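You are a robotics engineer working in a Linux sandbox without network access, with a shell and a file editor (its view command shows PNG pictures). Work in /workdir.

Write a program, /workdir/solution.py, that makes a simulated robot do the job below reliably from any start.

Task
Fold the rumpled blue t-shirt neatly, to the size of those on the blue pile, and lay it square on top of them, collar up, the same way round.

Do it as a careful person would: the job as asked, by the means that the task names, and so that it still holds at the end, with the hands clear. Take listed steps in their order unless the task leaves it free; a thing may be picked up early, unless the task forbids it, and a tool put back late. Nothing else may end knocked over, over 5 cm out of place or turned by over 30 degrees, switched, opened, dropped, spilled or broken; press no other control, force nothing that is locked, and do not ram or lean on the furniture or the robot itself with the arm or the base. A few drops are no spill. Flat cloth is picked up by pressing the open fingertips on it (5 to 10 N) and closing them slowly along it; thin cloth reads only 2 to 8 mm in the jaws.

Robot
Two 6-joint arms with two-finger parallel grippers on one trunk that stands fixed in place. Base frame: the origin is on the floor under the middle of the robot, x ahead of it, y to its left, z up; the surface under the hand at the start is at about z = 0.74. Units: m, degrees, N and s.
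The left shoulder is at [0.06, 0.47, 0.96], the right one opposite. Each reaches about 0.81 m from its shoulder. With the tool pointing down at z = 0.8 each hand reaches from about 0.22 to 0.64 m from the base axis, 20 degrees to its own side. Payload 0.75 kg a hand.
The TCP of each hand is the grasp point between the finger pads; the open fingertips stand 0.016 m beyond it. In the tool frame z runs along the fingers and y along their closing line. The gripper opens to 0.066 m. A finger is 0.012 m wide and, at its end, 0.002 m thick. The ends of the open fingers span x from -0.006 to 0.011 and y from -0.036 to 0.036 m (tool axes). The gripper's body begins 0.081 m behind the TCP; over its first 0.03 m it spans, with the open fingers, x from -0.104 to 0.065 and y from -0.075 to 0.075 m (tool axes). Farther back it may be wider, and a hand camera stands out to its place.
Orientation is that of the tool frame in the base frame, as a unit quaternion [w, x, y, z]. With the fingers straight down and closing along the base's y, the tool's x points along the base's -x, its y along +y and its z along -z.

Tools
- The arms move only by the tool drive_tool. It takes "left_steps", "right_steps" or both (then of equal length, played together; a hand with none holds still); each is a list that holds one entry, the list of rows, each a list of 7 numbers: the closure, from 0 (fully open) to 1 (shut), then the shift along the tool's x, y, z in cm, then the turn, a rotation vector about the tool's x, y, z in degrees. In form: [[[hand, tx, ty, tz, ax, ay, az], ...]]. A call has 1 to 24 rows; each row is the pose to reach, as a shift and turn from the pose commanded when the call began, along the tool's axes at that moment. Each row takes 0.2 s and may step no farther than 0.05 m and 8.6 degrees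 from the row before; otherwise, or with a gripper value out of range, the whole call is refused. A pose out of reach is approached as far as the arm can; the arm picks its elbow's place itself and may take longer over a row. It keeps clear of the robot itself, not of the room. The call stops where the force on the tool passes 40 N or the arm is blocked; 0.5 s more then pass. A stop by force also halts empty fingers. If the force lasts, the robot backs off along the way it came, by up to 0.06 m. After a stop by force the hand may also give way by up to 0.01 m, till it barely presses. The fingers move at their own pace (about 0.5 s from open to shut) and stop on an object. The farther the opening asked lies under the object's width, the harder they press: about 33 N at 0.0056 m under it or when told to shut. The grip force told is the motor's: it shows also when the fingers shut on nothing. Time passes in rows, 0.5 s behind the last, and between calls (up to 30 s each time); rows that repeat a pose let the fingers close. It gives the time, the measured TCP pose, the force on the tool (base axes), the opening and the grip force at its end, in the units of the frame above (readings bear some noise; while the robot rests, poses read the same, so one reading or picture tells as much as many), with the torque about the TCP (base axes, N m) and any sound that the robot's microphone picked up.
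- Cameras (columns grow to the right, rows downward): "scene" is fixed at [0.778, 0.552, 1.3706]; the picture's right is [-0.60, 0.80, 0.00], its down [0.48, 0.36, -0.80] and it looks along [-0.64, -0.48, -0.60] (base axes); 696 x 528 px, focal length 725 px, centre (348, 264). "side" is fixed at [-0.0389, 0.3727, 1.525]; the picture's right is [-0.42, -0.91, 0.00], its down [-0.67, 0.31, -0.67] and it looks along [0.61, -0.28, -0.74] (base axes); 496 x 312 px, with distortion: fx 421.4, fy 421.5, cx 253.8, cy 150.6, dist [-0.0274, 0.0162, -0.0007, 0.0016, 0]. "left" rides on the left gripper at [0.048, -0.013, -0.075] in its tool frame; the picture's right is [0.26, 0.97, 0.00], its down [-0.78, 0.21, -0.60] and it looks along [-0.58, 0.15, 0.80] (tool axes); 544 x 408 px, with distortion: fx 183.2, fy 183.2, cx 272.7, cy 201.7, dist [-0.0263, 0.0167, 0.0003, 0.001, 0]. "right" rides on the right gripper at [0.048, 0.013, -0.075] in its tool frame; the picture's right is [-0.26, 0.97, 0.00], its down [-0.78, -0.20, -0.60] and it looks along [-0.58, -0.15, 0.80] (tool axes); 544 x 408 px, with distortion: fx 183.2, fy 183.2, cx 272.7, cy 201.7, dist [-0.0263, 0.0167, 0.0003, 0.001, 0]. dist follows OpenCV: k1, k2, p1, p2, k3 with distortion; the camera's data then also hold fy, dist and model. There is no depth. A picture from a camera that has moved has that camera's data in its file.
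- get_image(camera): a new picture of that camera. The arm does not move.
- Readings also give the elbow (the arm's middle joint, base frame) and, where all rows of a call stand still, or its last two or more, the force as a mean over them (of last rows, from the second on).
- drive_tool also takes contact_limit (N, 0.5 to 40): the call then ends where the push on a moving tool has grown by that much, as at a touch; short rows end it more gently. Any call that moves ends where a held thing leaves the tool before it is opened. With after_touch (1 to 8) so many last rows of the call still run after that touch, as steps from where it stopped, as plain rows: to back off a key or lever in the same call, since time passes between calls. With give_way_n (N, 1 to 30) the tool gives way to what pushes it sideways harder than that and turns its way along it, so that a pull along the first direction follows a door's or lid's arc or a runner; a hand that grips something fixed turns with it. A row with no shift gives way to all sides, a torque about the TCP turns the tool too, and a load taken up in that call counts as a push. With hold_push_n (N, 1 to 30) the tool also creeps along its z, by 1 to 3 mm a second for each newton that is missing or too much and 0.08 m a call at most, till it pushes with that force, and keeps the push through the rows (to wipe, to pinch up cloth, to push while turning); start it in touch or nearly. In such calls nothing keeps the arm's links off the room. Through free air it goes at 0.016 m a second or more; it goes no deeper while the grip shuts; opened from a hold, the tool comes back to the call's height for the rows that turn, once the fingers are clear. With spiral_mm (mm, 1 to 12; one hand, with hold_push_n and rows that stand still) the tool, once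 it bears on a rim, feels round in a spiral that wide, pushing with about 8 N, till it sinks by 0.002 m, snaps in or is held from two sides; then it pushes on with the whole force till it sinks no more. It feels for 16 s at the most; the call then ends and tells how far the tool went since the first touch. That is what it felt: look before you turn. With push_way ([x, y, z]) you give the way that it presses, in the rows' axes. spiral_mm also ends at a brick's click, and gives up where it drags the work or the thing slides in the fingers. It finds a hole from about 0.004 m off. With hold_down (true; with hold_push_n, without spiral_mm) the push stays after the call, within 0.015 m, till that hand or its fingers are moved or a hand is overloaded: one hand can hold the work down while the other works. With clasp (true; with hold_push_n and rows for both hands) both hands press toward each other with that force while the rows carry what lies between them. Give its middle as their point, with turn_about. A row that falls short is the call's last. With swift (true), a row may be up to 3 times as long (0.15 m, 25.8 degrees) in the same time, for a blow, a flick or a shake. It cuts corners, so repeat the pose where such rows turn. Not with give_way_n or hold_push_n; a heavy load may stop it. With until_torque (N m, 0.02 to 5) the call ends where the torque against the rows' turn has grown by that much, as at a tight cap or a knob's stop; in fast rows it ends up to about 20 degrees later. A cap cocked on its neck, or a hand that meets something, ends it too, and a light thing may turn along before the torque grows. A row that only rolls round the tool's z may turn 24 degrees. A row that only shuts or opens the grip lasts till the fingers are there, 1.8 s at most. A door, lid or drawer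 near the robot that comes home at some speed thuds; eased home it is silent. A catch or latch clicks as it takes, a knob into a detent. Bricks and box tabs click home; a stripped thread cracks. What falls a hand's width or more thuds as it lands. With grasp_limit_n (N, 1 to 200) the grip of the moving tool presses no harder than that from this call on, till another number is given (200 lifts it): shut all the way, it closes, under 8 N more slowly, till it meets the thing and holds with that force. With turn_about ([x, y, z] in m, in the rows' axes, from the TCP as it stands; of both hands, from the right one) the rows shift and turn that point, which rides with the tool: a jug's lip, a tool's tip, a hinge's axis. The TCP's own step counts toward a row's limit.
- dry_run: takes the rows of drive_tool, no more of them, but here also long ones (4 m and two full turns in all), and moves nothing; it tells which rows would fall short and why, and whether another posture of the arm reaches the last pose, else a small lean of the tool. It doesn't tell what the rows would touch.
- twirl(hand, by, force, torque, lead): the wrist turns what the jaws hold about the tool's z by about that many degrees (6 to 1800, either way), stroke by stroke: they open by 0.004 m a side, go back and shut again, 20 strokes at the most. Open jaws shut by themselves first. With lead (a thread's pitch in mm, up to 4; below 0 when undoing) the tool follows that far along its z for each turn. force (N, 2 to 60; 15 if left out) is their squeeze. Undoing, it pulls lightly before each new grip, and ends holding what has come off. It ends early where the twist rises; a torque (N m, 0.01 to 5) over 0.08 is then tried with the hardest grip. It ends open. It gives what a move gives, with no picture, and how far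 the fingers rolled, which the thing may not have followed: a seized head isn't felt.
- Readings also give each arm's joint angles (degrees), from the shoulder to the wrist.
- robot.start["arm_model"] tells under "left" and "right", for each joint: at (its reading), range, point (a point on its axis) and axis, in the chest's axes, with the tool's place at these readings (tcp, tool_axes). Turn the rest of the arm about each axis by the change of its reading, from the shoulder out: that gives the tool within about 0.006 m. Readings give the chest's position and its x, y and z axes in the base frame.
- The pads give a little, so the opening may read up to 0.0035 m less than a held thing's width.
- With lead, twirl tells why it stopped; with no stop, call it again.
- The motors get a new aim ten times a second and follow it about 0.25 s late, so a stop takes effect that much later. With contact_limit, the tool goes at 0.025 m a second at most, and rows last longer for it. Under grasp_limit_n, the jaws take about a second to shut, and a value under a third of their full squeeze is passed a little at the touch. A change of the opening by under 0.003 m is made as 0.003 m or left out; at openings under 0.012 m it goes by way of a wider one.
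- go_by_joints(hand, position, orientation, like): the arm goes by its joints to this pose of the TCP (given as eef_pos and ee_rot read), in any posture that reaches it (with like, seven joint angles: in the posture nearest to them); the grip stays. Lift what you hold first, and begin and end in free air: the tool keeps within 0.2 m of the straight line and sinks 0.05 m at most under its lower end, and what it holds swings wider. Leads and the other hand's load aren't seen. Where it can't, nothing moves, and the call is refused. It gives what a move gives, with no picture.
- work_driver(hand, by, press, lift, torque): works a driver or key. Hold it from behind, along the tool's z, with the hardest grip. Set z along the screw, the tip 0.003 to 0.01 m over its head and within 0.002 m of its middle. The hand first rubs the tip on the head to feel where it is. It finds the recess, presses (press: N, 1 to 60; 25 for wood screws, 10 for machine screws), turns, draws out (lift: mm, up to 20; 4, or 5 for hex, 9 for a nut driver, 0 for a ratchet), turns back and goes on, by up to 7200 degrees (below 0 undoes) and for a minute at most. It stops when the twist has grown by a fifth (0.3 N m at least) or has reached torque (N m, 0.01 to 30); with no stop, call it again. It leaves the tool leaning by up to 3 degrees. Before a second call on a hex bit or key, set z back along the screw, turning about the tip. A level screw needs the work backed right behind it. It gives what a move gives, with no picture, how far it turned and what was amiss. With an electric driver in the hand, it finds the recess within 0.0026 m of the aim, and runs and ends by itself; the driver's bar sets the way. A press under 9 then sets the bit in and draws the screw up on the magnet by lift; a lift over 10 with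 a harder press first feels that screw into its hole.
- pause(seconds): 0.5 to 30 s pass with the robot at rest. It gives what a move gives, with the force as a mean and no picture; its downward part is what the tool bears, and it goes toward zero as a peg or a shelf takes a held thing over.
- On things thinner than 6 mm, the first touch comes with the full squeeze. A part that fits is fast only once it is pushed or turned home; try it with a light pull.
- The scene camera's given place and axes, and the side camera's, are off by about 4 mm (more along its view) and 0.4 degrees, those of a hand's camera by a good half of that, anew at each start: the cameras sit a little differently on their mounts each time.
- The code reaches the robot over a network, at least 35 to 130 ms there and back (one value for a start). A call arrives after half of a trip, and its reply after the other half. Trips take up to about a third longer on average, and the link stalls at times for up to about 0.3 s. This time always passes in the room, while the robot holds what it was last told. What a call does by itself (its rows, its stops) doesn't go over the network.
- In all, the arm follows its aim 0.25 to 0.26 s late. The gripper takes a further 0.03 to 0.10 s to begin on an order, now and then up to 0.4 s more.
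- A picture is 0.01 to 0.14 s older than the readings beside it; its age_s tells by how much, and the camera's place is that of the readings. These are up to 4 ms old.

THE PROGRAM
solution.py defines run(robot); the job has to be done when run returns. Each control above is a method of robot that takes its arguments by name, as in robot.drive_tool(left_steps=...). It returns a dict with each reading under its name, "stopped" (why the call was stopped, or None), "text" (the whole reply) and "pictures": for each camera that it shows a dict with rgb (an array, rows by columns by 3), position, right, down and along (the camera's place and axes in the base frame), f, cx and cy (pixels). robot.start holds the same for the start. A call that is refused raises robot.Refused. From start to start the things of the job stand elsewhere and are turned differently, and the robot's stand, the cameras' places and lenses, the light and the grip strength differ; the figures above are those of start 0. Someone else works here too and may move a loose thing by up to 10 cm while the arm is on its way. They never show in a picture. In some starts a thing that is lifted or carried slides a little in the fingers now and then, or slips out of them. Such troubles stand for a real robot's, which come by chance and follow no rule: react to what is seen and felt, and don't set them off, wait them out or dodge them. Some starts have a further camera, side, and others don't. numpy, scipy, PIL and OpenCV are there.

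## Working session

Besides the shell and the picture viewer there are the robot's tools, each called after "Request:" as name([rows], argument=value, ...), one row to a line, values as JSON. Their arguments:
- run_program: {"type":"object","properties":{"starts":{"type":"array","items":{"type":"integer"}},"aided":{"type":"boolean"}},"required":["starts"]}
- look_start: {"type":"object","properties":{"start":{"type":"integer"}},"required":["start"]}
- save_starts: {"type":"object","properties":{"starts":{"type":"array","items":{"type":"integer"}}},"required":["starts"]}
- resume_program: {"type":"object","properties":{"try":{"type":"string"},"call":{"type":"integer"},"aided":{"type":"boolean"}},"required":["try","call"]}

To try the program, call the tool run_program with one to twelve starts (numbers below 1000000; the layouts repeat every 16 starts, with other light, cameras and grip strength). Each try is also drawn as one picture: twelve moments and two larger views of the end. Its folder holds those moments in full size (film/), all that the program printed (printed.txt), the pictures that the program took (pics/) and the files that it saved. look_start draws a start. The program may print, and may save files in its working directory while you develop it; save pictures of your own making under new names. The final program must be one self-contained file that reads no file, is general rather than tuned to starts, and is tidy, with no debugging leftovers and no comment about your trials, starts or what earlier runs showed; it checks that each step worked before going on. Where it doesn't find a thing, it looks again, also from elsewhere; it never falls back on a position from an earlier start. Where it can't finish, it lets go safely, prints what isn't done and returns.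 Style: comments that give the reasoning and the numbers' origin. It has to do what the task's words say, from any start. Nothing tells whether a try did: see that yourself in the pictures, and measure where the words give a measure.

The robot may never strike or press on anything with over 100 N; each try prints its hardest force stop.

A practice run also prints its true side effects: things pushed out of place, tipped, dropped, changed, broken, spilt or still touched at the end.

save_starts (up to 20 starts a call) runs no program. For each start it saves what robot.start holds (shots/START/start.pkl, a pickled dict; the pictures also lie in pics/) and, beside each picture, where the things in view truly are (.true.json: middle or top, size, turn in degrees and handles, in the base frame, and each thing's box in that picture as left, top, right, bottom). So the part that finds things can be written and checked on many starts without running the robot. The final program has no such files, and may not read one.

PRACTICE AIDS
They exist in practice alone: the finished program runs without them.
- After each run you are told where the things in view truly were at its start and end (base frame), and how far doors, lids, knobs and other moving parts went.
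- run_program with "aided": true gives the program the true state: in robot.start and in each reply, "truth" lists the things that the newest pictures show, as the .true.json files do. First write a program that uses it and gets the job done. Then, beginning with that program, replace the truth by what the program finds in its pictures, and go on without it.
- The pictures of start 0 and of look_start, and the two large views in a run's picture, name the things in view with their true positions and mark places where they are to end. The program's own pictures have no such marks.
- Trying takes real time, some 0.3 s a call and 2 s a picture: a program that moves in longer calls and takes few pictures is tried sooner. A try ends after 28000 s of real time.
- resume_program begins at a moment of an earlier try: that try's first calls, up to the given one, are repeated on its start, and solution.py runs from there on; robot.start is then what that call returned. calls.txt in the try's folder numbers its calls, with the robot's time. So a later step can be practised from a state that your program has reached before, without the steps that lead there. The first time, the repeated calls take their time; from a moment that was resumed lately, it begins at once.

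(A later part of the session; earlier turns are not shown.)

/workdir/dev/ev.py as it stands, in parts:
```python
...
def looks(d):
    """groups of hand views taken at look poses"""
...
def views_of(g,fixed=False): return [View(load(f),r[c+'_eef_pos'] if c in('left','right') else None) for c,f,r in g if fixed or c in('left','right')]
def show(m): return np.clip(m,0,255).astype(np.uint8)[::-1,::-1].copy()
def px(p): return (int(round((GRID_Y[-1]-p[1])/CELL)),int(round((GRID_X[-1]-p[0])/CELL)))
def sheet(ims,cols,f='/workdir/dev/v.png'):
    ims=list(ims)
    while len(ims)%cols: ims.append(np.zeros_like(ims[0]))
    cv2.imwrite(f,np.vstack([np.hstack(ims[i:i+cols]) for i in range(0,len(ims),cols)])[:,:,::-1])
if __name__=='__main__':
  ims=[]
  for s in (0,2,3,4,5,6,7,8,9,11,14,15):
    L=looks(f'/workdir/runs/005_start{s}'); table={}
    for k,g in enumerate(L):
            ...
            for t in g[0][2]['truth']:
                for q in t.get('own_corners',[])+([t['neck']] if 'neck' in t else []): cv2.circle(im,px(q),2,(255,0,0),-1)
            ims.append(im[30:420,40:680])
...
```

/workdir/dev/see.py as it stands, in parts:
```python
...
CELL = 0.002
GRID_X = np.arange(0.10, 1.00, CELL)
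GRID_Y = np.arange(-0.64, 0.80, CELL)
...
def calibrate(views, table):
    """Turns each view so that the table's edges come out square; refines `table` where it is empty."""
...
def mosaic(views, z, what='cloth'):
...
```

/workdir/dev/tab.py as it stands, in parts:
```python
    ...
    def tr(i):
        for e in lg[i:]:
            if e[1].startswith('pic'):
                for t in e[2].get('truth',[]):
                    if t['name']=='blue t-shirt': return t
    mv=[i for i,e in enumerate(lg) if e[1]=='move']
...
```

View /workdir/dev/v.png

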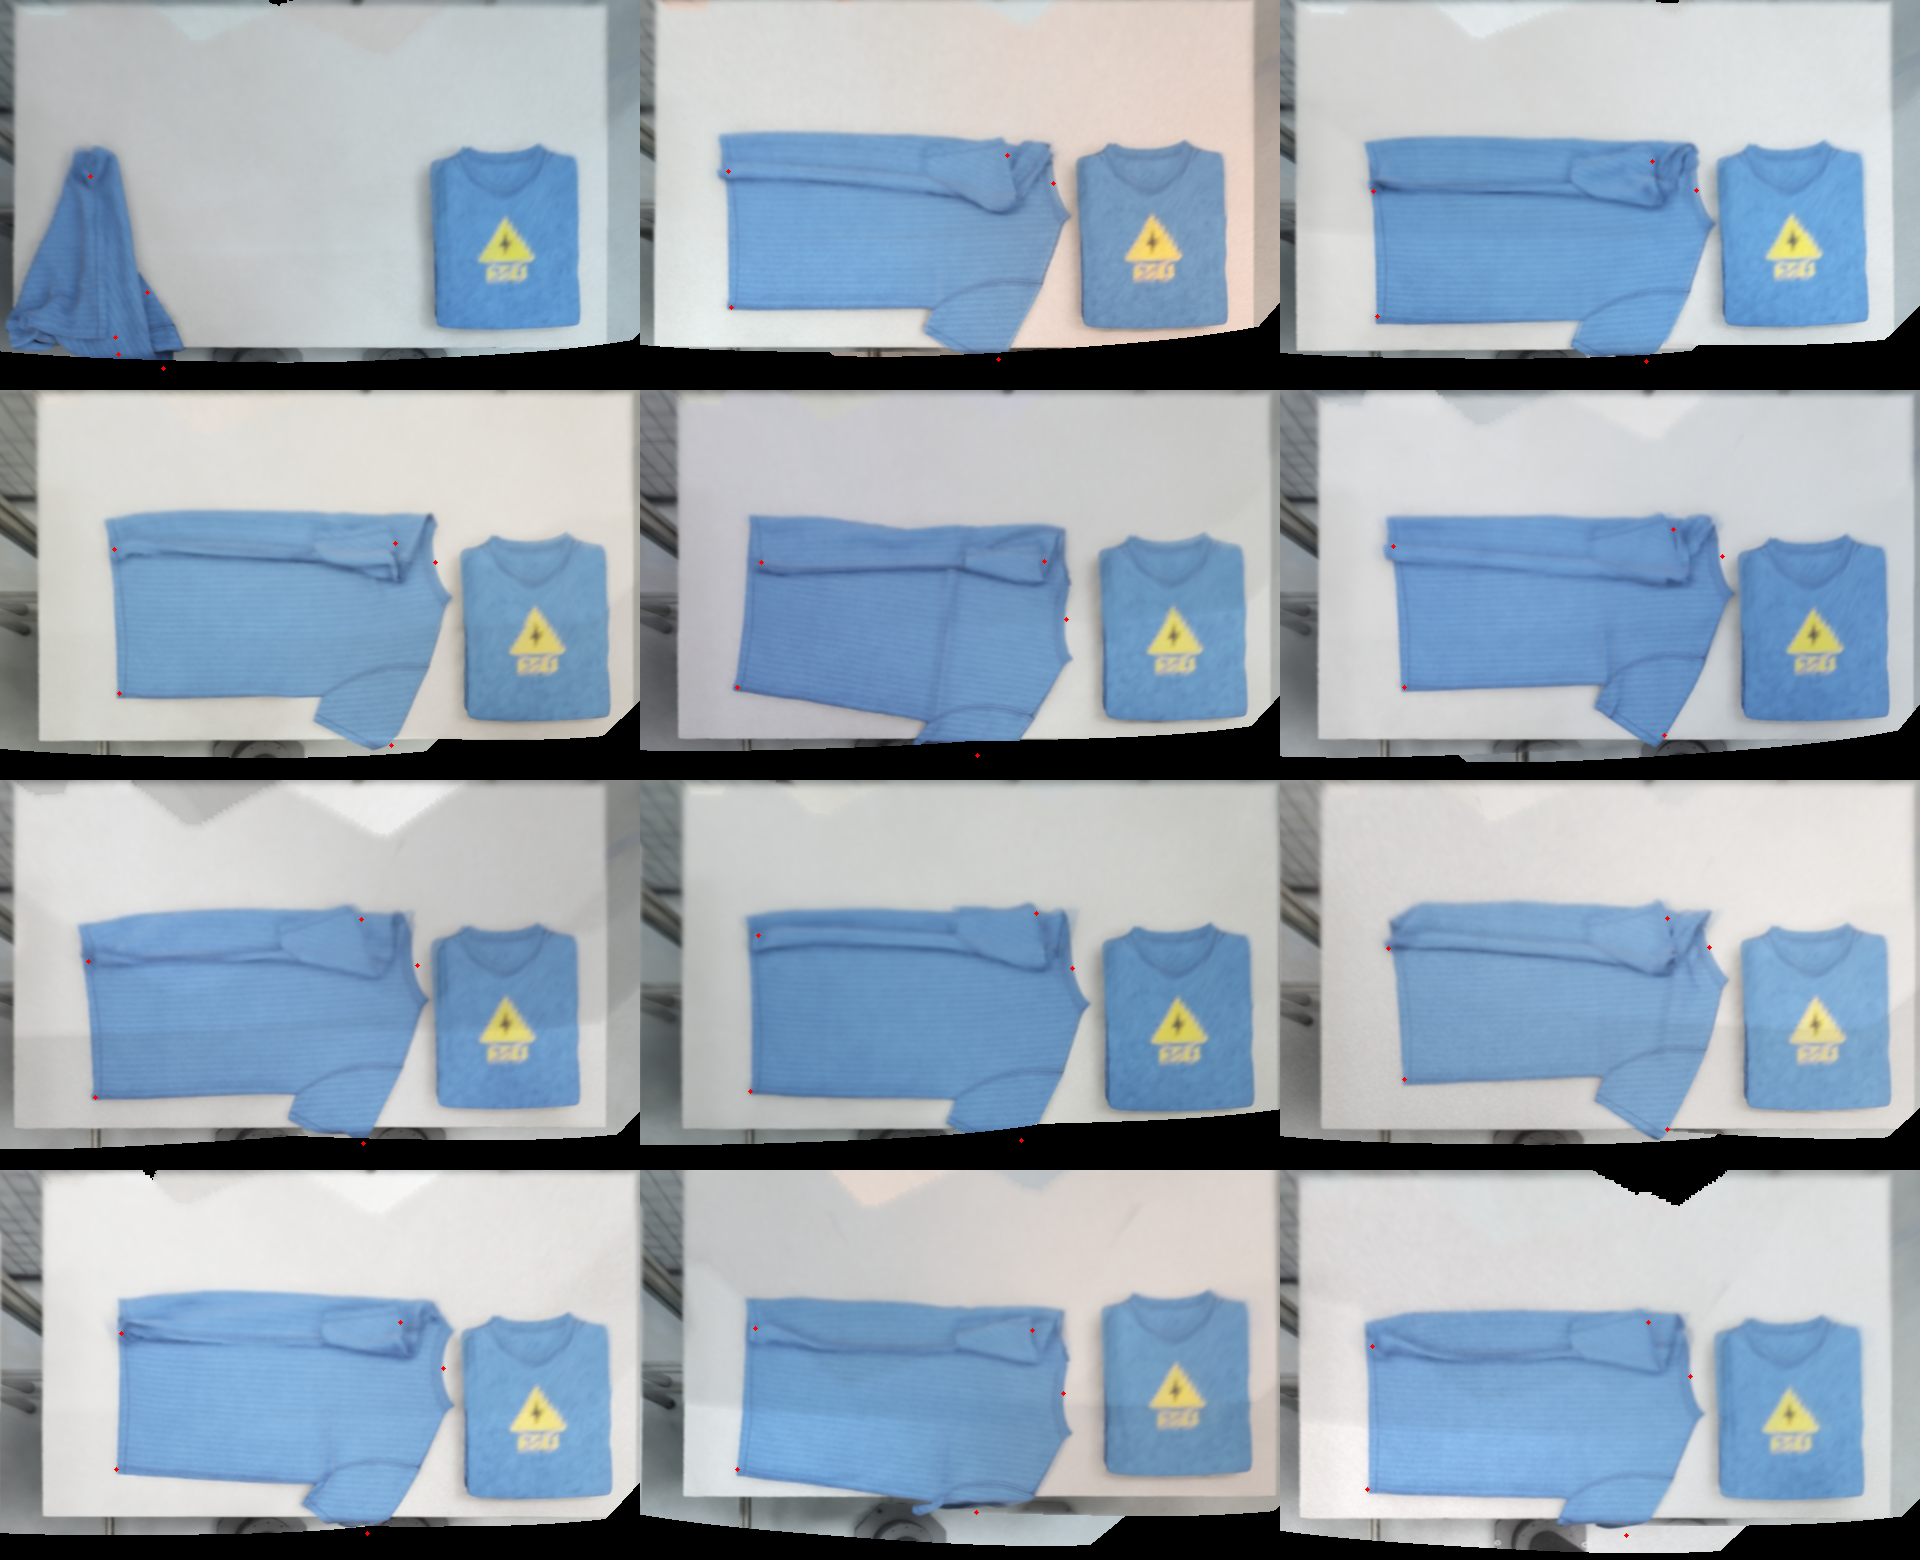

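```bash
cd /workdir; cat > dev/shape.py <<'E'


def unit(degrees):
    return np.array([np.cos(np.radians(degrees)), np.sin(np.radians(degrees))])


def heading(vector):
    return float(np.degrees(np.arctan2(vector[1], vector[0])))


def cells(mask):
    i, j = np.nonzero(mask)
    return np.c_[GRID_X[i], GRID_Y[j]]


def outline(mask):
    contours, _ = cv2.findContours(mask.astype(np.uint8), cv2.RETR_EXTERNAL, cv2.CHAIN_APPROX_NONE)
    j, i = max(contours, key=cv2.contourArea)[:, 0].T
    return np.c_[GRID_X[i], GRID_Y[j]]


def patches(mask, least=0.02):
    labels, count = ndimage.label(ndimage.binary_fill_holes(ndimage.binary_opening(mask, iterations=2)))
    sizes = np.bincount(labels.ravel()) * CELL ** 2
    return [labels == i for i in np.argsort(-sizes) if i and sizes[i] > least]


def extreme(points, way):
    reach = points @ way
    return points[reach > reach.max() - 0.002].mean(0)


def border(points, along, out, start, end):
    """Straight line out = slope * along + offset through the outermost points between start and end."""
    a, o = points @ along, points @ out
    steps = np.arange(start, end, 0.005)
    rim = np.array([(s, o[np.abs(a - s) < 0.003].max()) for s in steps if (np.abs(a - s) < 0.003).any()])
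    i, j = np.triu_indices(len(rim), len(rim) // 3)
    slope = np.median((rim[j, 1] - rim[i, 1]) / (rim[j, 0] - rim[i, 0]))
    return np.array([slope, np.median(rim[:, 1] - slope * rim[:, 0])])


class Oblong:
    """A folded shirt's outline; `up` points to the collar, `left` to the left of that."""

    def __init__(self, mask, guess):
        self.points = outline(mask)
        self.area = mask.sum() * CELL ** 2
        angle = cv2.minAreaRect(self.points.astype(np.float32))[2]
        self.angle = guess + (angle - guess + 45) % 90 - 45
        for _ in range(2):
            self.fit()
            self.angle += np.degrees(self.left_edge[0] - self.right_edge[0]) / 2
        self.fit()

    def fit(self):
        self.up, self.left = unit(self.angle), unit(self.angle + 90)
        a, b = self.points @ self.up, self.points @ self.left
        start, end = a.min() + 0.04, a.max() - 0.06
        self.left_edge = border(self.points, self.up, self.left, start, end)
        self.right_edge = border(self.points, self.up, -self.left, start, end)
        self.foot_edge = border(self.points, self.left, -self.up, b.min() + 0.04, b.max() - 0.04)
        half = (start + end) / 2
        left, right = np.polyval(self.left_edge, half), -np.polyval(self.right_edge, half)
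        self.width, self.axis = left - right, (left + right) / 2
        self.foot = -np.polyval(self.foot_edge, self.axis)
        self.length = a.max() - self.foot
        self.centre = self.at(self.length / 2, 0)

    def at(self, up, left):
        return (self.foot + up) * self.up + (self.axis + left) * self.left

    def side(self, sign, up):
        """The point of the left (+1) or right (-1) edge that far from the foot."""
        near = self.points[np.abs(self.points @ self.up - self.foot - up) < 0.012]
        return self.at(up, sign * (near @ self.left * sign).max() - self.axis)


def on_table(table):
    x, y = np.meshgrid(GRID_X, GRID_Y, indexing='ij')
    return (x > table[0, -1] - 0.01) & (x < table[0, 1] - 0.03) & (y > table[1, -1]) & (y < table[1, 1])
E
cat > dev/ev2.py <<'E'
exec(open('/workdir/dev/ev.py').read().split("if __name__")[0]); exec(open('/workdir/dev/shape.py').read())
ims=[]
for s in (0,2,3,4,5,6,7,8,9,11,14,15):
    L=looks(f'/workdir/runs/005_start{s}'); table={}; g=L[0]; V=views_of(g); calibrate(V,table)
    tr=g[1][2]['truth']; pt=[t for t in tr if t['name'].startswith('folded')][0]; sh=[t for t in tr if t['name']=='blue t-shirt'][0]
    # pile height by stereo on the print
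    best=[]
    for z in np.arange(0.75,0.81,0.002):
        c=[cells(mosaic([v],z,'yellow')*on_table(table)>0.5) for v in V[:2]]
        best.append((np.linalg.norm(c[0].mean(0)-c[1].mean(0)),z,len(c[0]),len(c[1])))
    m=mosaic(V[1::2],0.775)*on_table(table)>0.5; y=mosaic(V[1::2],0.775,'yellow')>0.5
    P=Oblong(max(patches(m),key=lambda p:(p&y).sum()),0)
    print(s,'z',np.round(min(best),3),'pile',P.centre-pt['centre'][:2],round(P.angle,1),round(P.width,3),round(P.length,3),'print',(cells(y&m).mean(0)-pt['centre'][:2]))
    m=mosaic(V,0.748)*on_table(table)>0.5; p=min(patches(m),key=lambda p:(p&y).sum()); o=outline(p)
    a,b=np.array([0.5,0.479]),np.array([0.412,-0.069]); A,B=np.array(sh['own_corners'][1][:2]),np.array(sh['own_corners'][2][:2])
    ang=heading(B-A)-heading(b-a); M=np.array([unit(-ang)*[1,-1],unit(-ang)[::-1]*[1,1]]); M=np.array([unit(ang),unit(ang+90)]); inv=lambda q:a+M@(q-A)
    c=cells(p); w,v=np.linalg.eigh(np.cov(c.T)); al=v[:,1]*np.sign(v[1,1]); far=np.array([al[1],-al[0]])
    hull=cv2.convexHull(o.astype(np.float32))[:,0]
    t=o@al; ln=border(hull if 0 else o,al,far,t.min()+0.05,t.max()-0.05); yaw=heading(far)-np.degrees(np.arctan(ln[0]))
    far,al=unit(yaw),unit(yaw+90)
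    hem=extreme(o,unit(yaw+30)); lobe=extreme(o,unit(yaw-125)); cuff=extreme(o,unit(yaw-45))
    print('     yaw',round(heading(np.array([v[1,1],-v[0,1]])*np.sign(v[1,1]))-ang,1),round(yaw-ang,1),'hem',inv(hem),'lobe',inv(lobe),'cuff',inv(cuff),'area',round(p.sum()*CELL**2,3))
    im=show(mosaic(V,0.748,'rgb'))
    for q in (hem,lobe,cuff): cv2.circle(im,px(q),2,(255,255,0),-1)
    for q in sh['own_corners']: cv2.circle(im,px(q),2,(255,0,0),-1)
    ims.append(cv2.resize(im[140:420,120:500],None,fx=1.25,fy=1.25))
sheet(ims,4)
E
python dev/ev2.py
```

```text
0 z [   0.006    0.762  605.    1074.   ] pile [-0.004  0.008] 1.1 0.27 0.346 print [-0.027  0.007]
     yaw 1.0 2.3 hem [0.498 0.475] lobe [ 0.316 -0.033] cuff [ 0.504 -0.06 ] area 0.1
2 z [   0.005    0.768  840.    1058.   ] pile [-0.001 -0.005] 1.0 0.271 0.352 print [-0.026 -0.005]
     yaw 0.6 1.7 hem [0.503 0.475] lobe [ 0.316 -0.047] cuff [ 0.508 -0.07 ] area 0.105
3 z [   0.014    0.752  273.    1070.   ] pile [-0.001 -0.004] 1.0 0.268 0.352 print [-0.025 -0.004]
     yaw 1.2 2.4 hem [0.496 0.473] lobe [ 0.318 -0.049] cuff [ 0.507 -0.071] area 0.104
4 z [    nan    0.75    0.   1098.  ] pile [-0.006  0.002] 0.5 0.267 0.35 print [-0.03   0.001]
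     yaw 0.6 2.1 hem [0.495 0.477] lobe [ 0.316 -0.047] cuff [ 0.505 -0.064] area 0.102
5 z [    nan    0.75    0.   1067.  ] pile [-0.004  0.006] 0.6 0.265 0.35 print [-0.03   0.005]
     yaw 0.9 2.3 hem [0.495 0.477] lobe [ 0.315 -0.041] cuff [ 0.503 -0.064] area 0.101
6 z [    nan    0.75    0.   1173.  ] pile [-0.007  0.005] 0.6 0.272 0.348 print [-0.031  0.005]
     yaw 0.7 2.1 hem [0.494 0.476] lobe [ 0.311 -0.037] cuff [ 0.501 -0.061] area 0.101
7 z [   0.044    0.766   22.    1015.   ] pile [-0.004  0.006] 1.3 0.267 0.346 print [-0.027  0.007]
     yaw 0.9 2.2 hem [0.498 0.474] lobe [ 0.32  -0.038] cuff [ 0.506 -0.058] area 0.099
8 z [    nan    0.75    0.   1158.  ] pile [-0.006 -0.002] 0.4 0.273 0.35 print [-0.03  -0.003]
     yaw 0.7 2.1 hem [0.495 0.471] lobe [ 0.313 -0.045] cuff [ 0.502 -0.067] area 0.101
9 z [  0.025   0.77   58.    820.   ] pile [-0.005  0.001] 0.4 0.269 0.349 print [-0.025  0.001]
     yaw 0.7 2.4 hem [0.493 0.471] lobe [ 0.315 -0.043] cuff [ 0.504 -0.066] area 0.101
11 z [    nan    0.75    0.   1012.  ] pile [-0.002  0.   ] 0.4 0.271 0.348 print [-0.024 -0.001]
     yaw 1.0 2.4 hem [0.496 0.467] lobe [ 0.32  -0.046] cuff [ 0.507 -0.065] area 0.101
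14 z [  0.002   0.778 708.    922.   ] pile [-0.011  0.001] 0.4 0.271 0.345 print [-0.031 -0.001]
     yaw 0.9 2.2 hem [0.493 0.467] lobe [ 0.314 -0.042] cuff [ 0.499 -0.067] area 0.101
15 z [  0.      0.772 778.    958.   ] pile [-0.007  0.001] 1.1 0.268 0.344 print [-0.028  0.001]
     yaw 1.1 2.4 hem [0.492 0.467] lobe [ 0.317 -0.042] cuff [ 0.5   -0.065] area 0.098/workdir/dev/ev2.py:10: RuntimeWarning: Mean of empty slice.
  best.append((np.linalg.norm(c[0].mean(0)-c[1].mean(0)),z,len(c[0]),len(c[1])))
numpy/_core/_methods.py:136: RuntimeWarning: invalid value encountered in divide
  ret = um.true_divide(
```

View /workdir/dev/v.png

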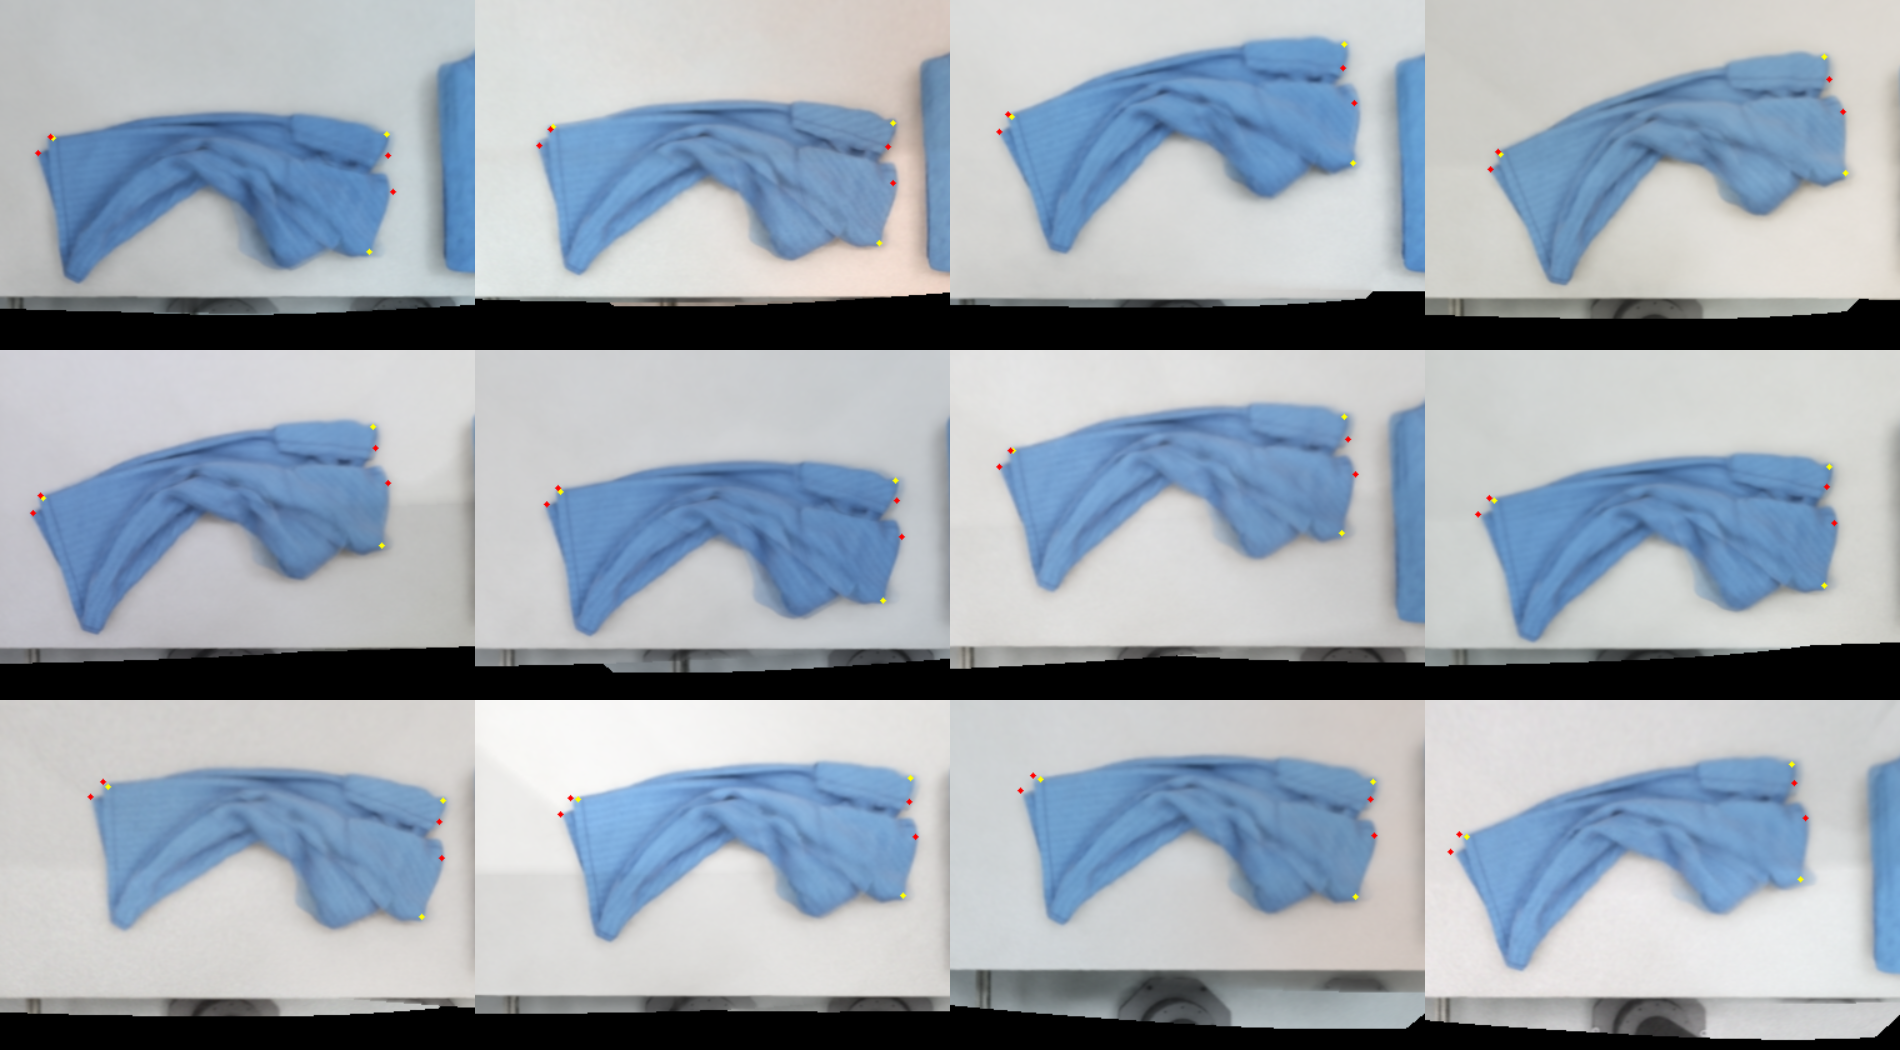

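```bash
cd /workdir; ls -la . dev runs | head -120; cat dev/lib2.py
```

```text
.:
total 40
drwxr-xr-x  7 agent agent  4096 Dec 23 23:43 .
drwxr-xr-x 22 root  root   4096 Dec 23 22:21 ..
drwxr-xr-x  2 agent agent  4096 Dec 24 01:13 dev
drwxr-xr-x  2 agent agent  4096 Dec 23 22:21 pics
drwxr-xr-x 31 agent agent  4096 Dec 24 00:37 runs
drwxr-xr-x 18 agent agent  4096 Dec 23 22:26 shots
-rw-r--r--  1 agent agent 11532 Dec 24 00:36 solution.py
drwxr-xr-x  3 agent agent  4096 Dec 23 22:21 start0

dev:
total 19072
drwxr-xr-x 2 agent agent    4096 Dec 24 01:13 .
drwxr-xr-x 7 agent agent    4096 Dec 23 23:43 ..
-rw-r--r-- 1 agent agent    1030 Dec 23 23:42 e1.py
-rw-r--r-- 1 agent agent    1114 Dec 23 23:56 e2.py
-rw-r--r-- 1 agent agent    1678 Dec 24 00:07 e3.py
-rw-r--r-- 1 agent agent    2731 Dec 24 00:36 e4.py
-rw-r--r-- 1 agent agent    2064 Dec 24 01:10 ev.py
-rw-r--r-- 1 agent agent    2177 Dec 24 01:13 ev2.py
-rw-r--r-- 1 agent agent    1514 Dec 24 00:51 fin.py
-rw-r--r-- 1 agent agent    1477 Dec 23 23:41 geo.py
-rw-r--r-- 1 agent agent    4092 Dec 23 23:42 lib0.py
-rw-r--r-- 1 agent agent    7916 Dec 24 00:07 lib1.py
-rw-r--r-- 1 agent agent    8801 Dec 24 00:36 lib2.py
-rw-r--r-- 1 agent agent 3898594 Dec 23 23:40 m0.png
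-rw-r--r-- 1 agent agent 3790707 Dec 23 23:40 m1.png
-rw-r--r-- 1 agent agent 3967471 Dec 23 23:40 m2.png
-rw-r--r-- 1 agent agent 3840383 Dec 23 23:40 m3.png
-rw-r--r-- 1 agent agent    2138 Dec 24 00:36 mock.py
-rw-r--r-- 1 agent agent    1168 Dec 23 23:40 mont.py
-rw-r--r-- 1 agent agent     671 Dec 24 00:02 multi.py
-rw-r--r-- 1 agent agent    9049 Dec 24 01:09 see.py
-rw-r--r-- 1 agent agent    3259 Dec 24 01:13 shape.py
-rw-r--r-- 1 agent agent     704 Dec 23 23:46 sheet.py
-rw-r--r-- 1 agent agent    1189 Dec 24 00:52 tab.py
-rw-r--r-- 1 agent agent     707 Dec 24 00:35 tv.py
-rw-r--r-- 1 agent agent 1480726 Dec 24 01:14 v.png
-rw-r--r-- 1 agent agent 2429849 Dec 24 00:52 v2.png
-rw-r--r-- 1 agent agent    1343 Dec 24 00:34 zoom.py

runs:
total 124
drwxr-xr-x 31 agent agent 4096 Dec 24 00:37 .
drwxr-xr-x  7 agent agent 4096 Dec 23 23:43 ..
drwxr-xr-x  4 agent agent 4096 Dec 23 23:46 002_start0
drwxr-xr-x  4 agent agent 4096 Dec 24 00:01 003_start2
drwxr-xr-x  4 agent agent 4096 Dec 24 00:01 003_start3
drwxr-xr-x  4 agent agent 4096 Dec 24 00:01 003_start4
drwxr-xr-x  4 agent agent 4096 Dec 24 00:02 003_start7
drwxr-xr-x  4 agent agent 4096 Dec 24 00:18 004_start0
drwxr-xr-x  4 agent agent 4096 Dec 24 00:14 004_start11
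drwxr-xr-x  4 agent agent 4096 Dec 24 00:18 004_start14
drwxr-xr-x  4 agent agent 4096 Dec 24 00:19 004_start15
drwxr-xr-x  4 agent agent 4096 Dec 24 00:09 004_start2
drwxr-xr-x  4 agent agent 4096 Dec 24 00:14 004_start3
drwxr-xr-x  4 agent agent 4096 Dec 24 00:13 004_start4
drwxr-xr-x  4 agent agent 4096 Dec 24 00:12 004_start5
drwxr-xr-x  4 agent agent 4096 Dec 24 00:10 004_start6
drwxr-xr-x  4 agent agent 4096 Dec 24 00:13 004_start7
drwxr-xr-x  4 agent agent 4096 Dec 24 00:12 004_start8
drwxr-xr-x  4 agent agent 4096 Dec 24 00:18 004_start9
drwxr-xr-x  4 agent agent 4096 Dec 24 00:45 005_start0
drwxr-xr-x  4 agent agent 4096 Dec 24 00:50 005_start11
drwxr-xr-x  4 agent agent 4096 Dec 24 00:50 005_start14
drwxr-xr-x  4 agent agent 4096 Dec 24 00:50 005_start15
drwxr-xr-x  4 agent agent 4096 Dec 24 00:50 005_start2
drwxr-xr-x  4 agent agent 4096 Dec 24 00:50 005_start3
drwxr-xr-x  4 agent agent 4096 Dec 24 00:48 005_start4
drwxr-xr-x  4 agent agent 4096 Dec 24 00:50 005_start5
drwxr-xr-x  4 agent agent 4096 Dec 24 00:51 005_start6
drwxr-xr-x  4 agent agent 4096 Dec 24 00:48 005_start7
drwxr-xr-x  4 agent agent 4096 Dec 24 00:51 005_start8
drwxr-xr-x  4 agent agent 4096 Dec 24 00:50 005_start9
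import numpy as np, cv2, time, json, pickle
from scipy.spatial.transform import Rotation as Rot
_F=None
def say(*a):
    open('dbg.txt','a').write(' '.join(map(str,a))+'\n')
SH={'left':np.array([0.06,0.47,0.96]),'right':np.array([0.06,-0.47,0.96])}
DOWN=np.array([[-1,0,0],[0,1,0],[0,0,-1.]])
ZT=0.74
def q2R(q): return Rot.from_quat([q[1],q[2],q[3],q[0]]).as_matrix()
def R2q(R):
    q=Rot.from_matrix(R).as_quat(); return [float(q[3]),float(q[0]),float(q[1]),float(q[2])]
def rv(v): return Rot.from_rotvec(np.radians(v)).as_matrix()
def logR(R): return np.degrees(Rot.from_matrix(R).as_rotvec())
def ori(yaw=0,lean=0,toward=None):
    t=np.radians(yaw if toward is None else toward)
    return rv(lean*np.array([np.sin(t),-np.cos(t),0]))@rv([0,0,yaw])@DOWN
def azim(h,p): return float(np.degrees(np.arctan2(p[1]-SH[h][1],p[0]-SH[h][0])))
def slack(h,tip,R):
    """>0 reachable; in degrees-ish"""
    d=np.array(tip)-0.216*R[:,2]-SH[h]; r=np.hypot(d[0],d[1]); D=np.linalg.norm(d)
    if D>0.6: return (0.6-D)*500
    a=np.arccos((0.306**2+D*D-0.09)/(2*0.306*D)); up=np.arctan2(r,d[2])-a
    e=0.306*np.array([np.sin(up)*d[0]/r,np.sin(up)*d[1]/r,np.cos(up)]); f=(d-e)/0.3
    pitch=np.degrees(np.arccos(np.clip(f@R[:,2],-1,1)))
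    return min((0.6-D)*500,81.3-np.degrees(up),126-pitch)
def auto(h,tip,yaw,flat=False,lo=0,need=6):
    best=None; az=azim(h,tip)
    tw=az if not flat else (yaw if np.cos(np.radians(az-yaw))>0 else yaw+180)
    for l in np.arange(lo,48 if flat else 110,1.):
        R=ori(yaw,l,tw); s=slack(h,tip,R)
        if s>=need: return R
        if best is None or s>best[0]: best=(s,R)
    if best[0]<0: say('   !! reach',h,np.round(tip,3),round(best[0],1))
    return best[1]
def fit(h,tip,R,need=5):
    t=np.radians(azim(h,tip)); ax=np.array([np.sin(t),-np.cos(t),0])
    c=[rv(l*ax)@R for l in range(0,60)]; sl=[min(need,slack(h,tip,x)) for x in c]
    return c[int(np.argmax(sl))]
class Bot:
    def __init__(s,robot):
        s.r=robot; s.last=robot.start; s.log=[]; s.grip={h:(0. if s.last[h+'_gripper_width']>0.06 else 1. if s.last[h+'_grasp_force']>10 else 1-s.last[h+'_gripper_width']/0.066) for h in SH}
        s.cmd={h:s.pose(h) for h in SH}; s.t0=time.time(); s.n=0; s.yaw={h:0. for h in SH}; s.truth=None; s.see(s.last)
    def see(s,rep):
        for t in rep.get('truth',[]):
            if t['name']=='blue t-shirt': s.truth=t
    def pose(s,h):
        R=q2R(s.last[h+'_ee_rot']); return np.array(s.last[h+'_eef_pos'],float)+0.016*R[:,2],R
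    def note(s,name,rep,v=True):
        s.n+=1
        if 'left_eef_pos' in rep: s.last=rep
        s.log.append((s.n,name,{k:v for k,v in rep.items() if k!='pictures'},{h:(s.cmd[h][0].copy(),s.cmd[h][1].copy()) for h in SH}))
        pickle.dump(s.log,open('log.pkl','wb'))
        if v:
            o=f"[{s.n} {name} t={rep.get('t')} real={time.time()-s.t0:.0f}] {(rep.get('stopped') or '')[:70]}"
            for h in SH:
                p,R=s.pose(h)
                o+=f"\n    {h[0]} {p.round(3)} off {((p-s.cmd[h][0])*1000).round(0)} F{np.round(s.last[h+'_contact_force'])} w{s.last[h+'_gripper_width']} "+' '.join(v[:80] for k,v in rep.items() if k.startswith(h+' hand'))
            say(o)
        return rep
    def joints(s,h,p,R,**k):
        rep=s.r.go_by_joints(hand=h,position=[float(x) for x in np.array(p)-0.016*R[:,2]],orientation=R2q(R),**k); s.cmd[h]=(np.array(p,float),R)
        return s.note('joints',rep)
    def rows(s,paths,name='rows',again=True,**k):
        n=max(len(v) for v in paths.values())
        for i in range(0,n,24):
            a={}
            for h,v in paths.items():
                p0,R0=s.cmd[h]; seg=v[i:i+24]
                w=min(seg,key=lambda r:slack(h,r[0],r[1]))
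                if slack(h,w[0],w[1])<1.5: say('   !! slack',name,h,np.round(w[0],3),round(slack(h,w[0],w[1]),1))
                a[h+'_steps']=[[[float(np.clip(g,0,1)),*map(float,R0.T@(np.array(p)-0.016*R[:,2]-p0+0.016*R0[:,2])*100),*map(float,logR(R0.T@R))] for p,R,g in seg]]
                s.cmd[h]=(np.array(seg[-1][0],float),seg[-1][1]); s.grip[h]=seg[-1][2]
            rep=s.note(name,s.r.drive_tool(**a,**k))
            if rep['stopped'] or any(k.startswith(h+' hand') for k in rep for h in SH):
                for h in paths: s.cmd[h]=s.pose(h)
                if rep['stopped']: break
                if again and 'hold_push_n' not in k:
                    say('   again'); last={h:v[min(i+23,len(v)-1)] for h,v in paths.items()}
                    s.rows(s.plan(last),name+'*',again=False)
        return rep
    def plan(s,tg,step=0.04,turn=8,n=1,cur=None):
        """tg: hand -> list of (tip,R or yaw,grip); None keeps"""
        tg={h:(v if isinstance(v,list) else [v]) for h,v in tg.items()}
        cur=cur or {h:(*s.cmd[h],s.grip[h]) for h in tg}; paths={h:[] for h in tg}
        for i in range(len(next(iter(tg.values())))):
            nx={}
            for h in tg:
                w=tg[h][i]; p=cur[h][0] if w[0] is None else np.array(w[0],float)
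                R=(cur[h][1] if w[0] is None else fit(h,p,cur[h][1])) if len(w)<2 or w[1] is None else auto(h,p,w[1]) if np.isscalar(w[1]) else w[1]
                nx[h]=(p,R,w[2] if len(w)>2 else cur[h][2])
            st=step[i] if isinstance(step,list) else step; nn=n[i] if isinstance(n,list) else n
            m=max([nn]+[int(np.ceil(max(np.linalg.norm(nx[h][0]-cur[h][0])/st,np.linalg.norm(logR(cur[h][1].T@nx[h][1]))/turn))) for h in tg])
            for h in tg:
                d=logR(cur[h][1].T@nx[h][1])
                for j in range(1,m+1):
                    u=j/m; paths[h].append((cur[h][0]+(nx[h][0]-cur[h][0])*u,cur[h][1]@rv(d*u),cur[h][2]+(nx[h][2]-cur[h][2])*u))
            cur=nx
        return paths
    def move(s,step=0.045,turn=8,name='move',n=1,kw={},**tg):
        return s.rows(s.plan(tg,step,turn,n),name,**kw)
    def pic(s,*cams):
        out=[]
        for c in cams:
            try: rep=s.r.get_image(camera=c)
            except s.r.Refused: continue
            s.note('pic '+c,rep,False); out.append(rep['pictures'][c]); s.see(rep)
        t=s.truth
        if t: say('   pic',s.n,cams,t['own_corners'],t['neck'],t['lies_open'],t['top_z'],{k:v for k,v in t.items() if k not in('name','centre','corners','top_z','own_corners','lies_open','neck','box')})
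        return out
    def pinch(s,gap=0.066,nclose=4,z=ZT,force=6,hover=0.05,**tg):
        """tg: hand=(xy,yaw[,gap])"""
        R={h:auto(h,[*v[0][:2],z-0.015],v[1],True,need=3) for h,v in tg.items()}
        P={h:np.array([*v[0][:2],z]) for h,v in tg.items()}; G={h:1-(v[2] if len(v)>2 else gap)/0.066 for h,v in tg.items()}
        s.move(name='over',step=[0.045,0.025],**{h:[(P[h]+[0,0,hover+0.04],R[h],G[h]),(P[h]+[0,0,hover-0.01],R[h],G[h])] for h in tg})
        e={h:np.clip(s.pose(h)[0]-s.cmd[h][0],-0.03,0.03) for h in tg}
        s.move(name='down',step=0.02,**{h:[(P[h]-e[h]+[0,0,0.006],R[h],G[h])] for h in tg})
        s.pic(*tg)
        way=np.mean([R[h].T@[0,0,-1] for h in tg],0); way/=np.linalg.norm(way)
        s.move(name='shut',n=[5,nclose],kw=dict(hold_push_n=force,push_way=[float(x) for x in way]),**{h:[(None,None,G[h]),(None,None,1)] for h in tg})
        for h in tg:
            s.cmd[h]=(np.array([*s.cmd[h][0][:2],s.pose(h)[0][2]-0.014]),R[h])
        if any(s.last[h+'_gripper_width']>0.012 for h in tg) or s.last['stopped']:
            s.move(name='shut2',**{h:(None,None,1) for h in tg})
    def look(s,fixed=True,k=(0,1)):
        out=[]
        for n,i in enumerate(k):
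            w={h:[(q[0],ori(q[1],q[2],q[3]),1)] for h,q in zip(('left','right'),LOOKS[i])}
            if n==0:
                for h in w:
                    p=np.array([*s.cmd[h][0][:2],max(s.cmd[h][0][2],0.88)])
                    w[h].insert(0,(p,None,s.grip[h]))
            s.move(name='look',**w)
            if n==0:
                for h in SH: s.cmd[h]=(s.pose(h)[0]+[0,0,0.008],s.cmd[h][1])
            out+=s.pic('left','right')
        if fixed: out+=s.pic('side','scene')
        return out
LOOKS=[(([0.36,0.33,1.13],-15,0,0),([0.36,-0.14,1.10],15,5,50)),(([0.45,0.30,1.20],-15,20,0),([0.45,-0.14,1.18],15,24,25))]
def frame0(t):
    a,b=np.array([0.5,0.479]),np.array([0.412,-0.069]); A,B=np.array(t['own_corners'][1][:2]),np.array(t['own_corners'][2][:2])
    ang=np.arctan2(*(B-A)[::-1])-np.arctan2(*(b-a)[::-1]); M=np.array([[np.cos(ang),-np.sin(ang)],[np.sin(ang),np.cos(ang)]])
    return (lambda p:A+M@(np.array(p)-a)),np.degrees(ang)
LAY={(0.421,0.17):0,(0.511,0.127):1,(0.435,0.129):2,(0.518,0.148):3,(0.484,0.123):4,(0.469,0.175):5,(0.425,0.115):6,(0.508,0.148):7,(0.431,0.142):8,(0.49,0.09):9,(0.526,0.106):10,(0.498,0.093):11,(0.527,0.095):12,(0.513,0.12):13,(0.515,0.119):14,(0.491,0.186):15}
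def layout(t): return LAY[min(LAY,key=lambda k:np.hypot(k[0]-t['centre'][0],k[1]-t['centre'][1]))]
```

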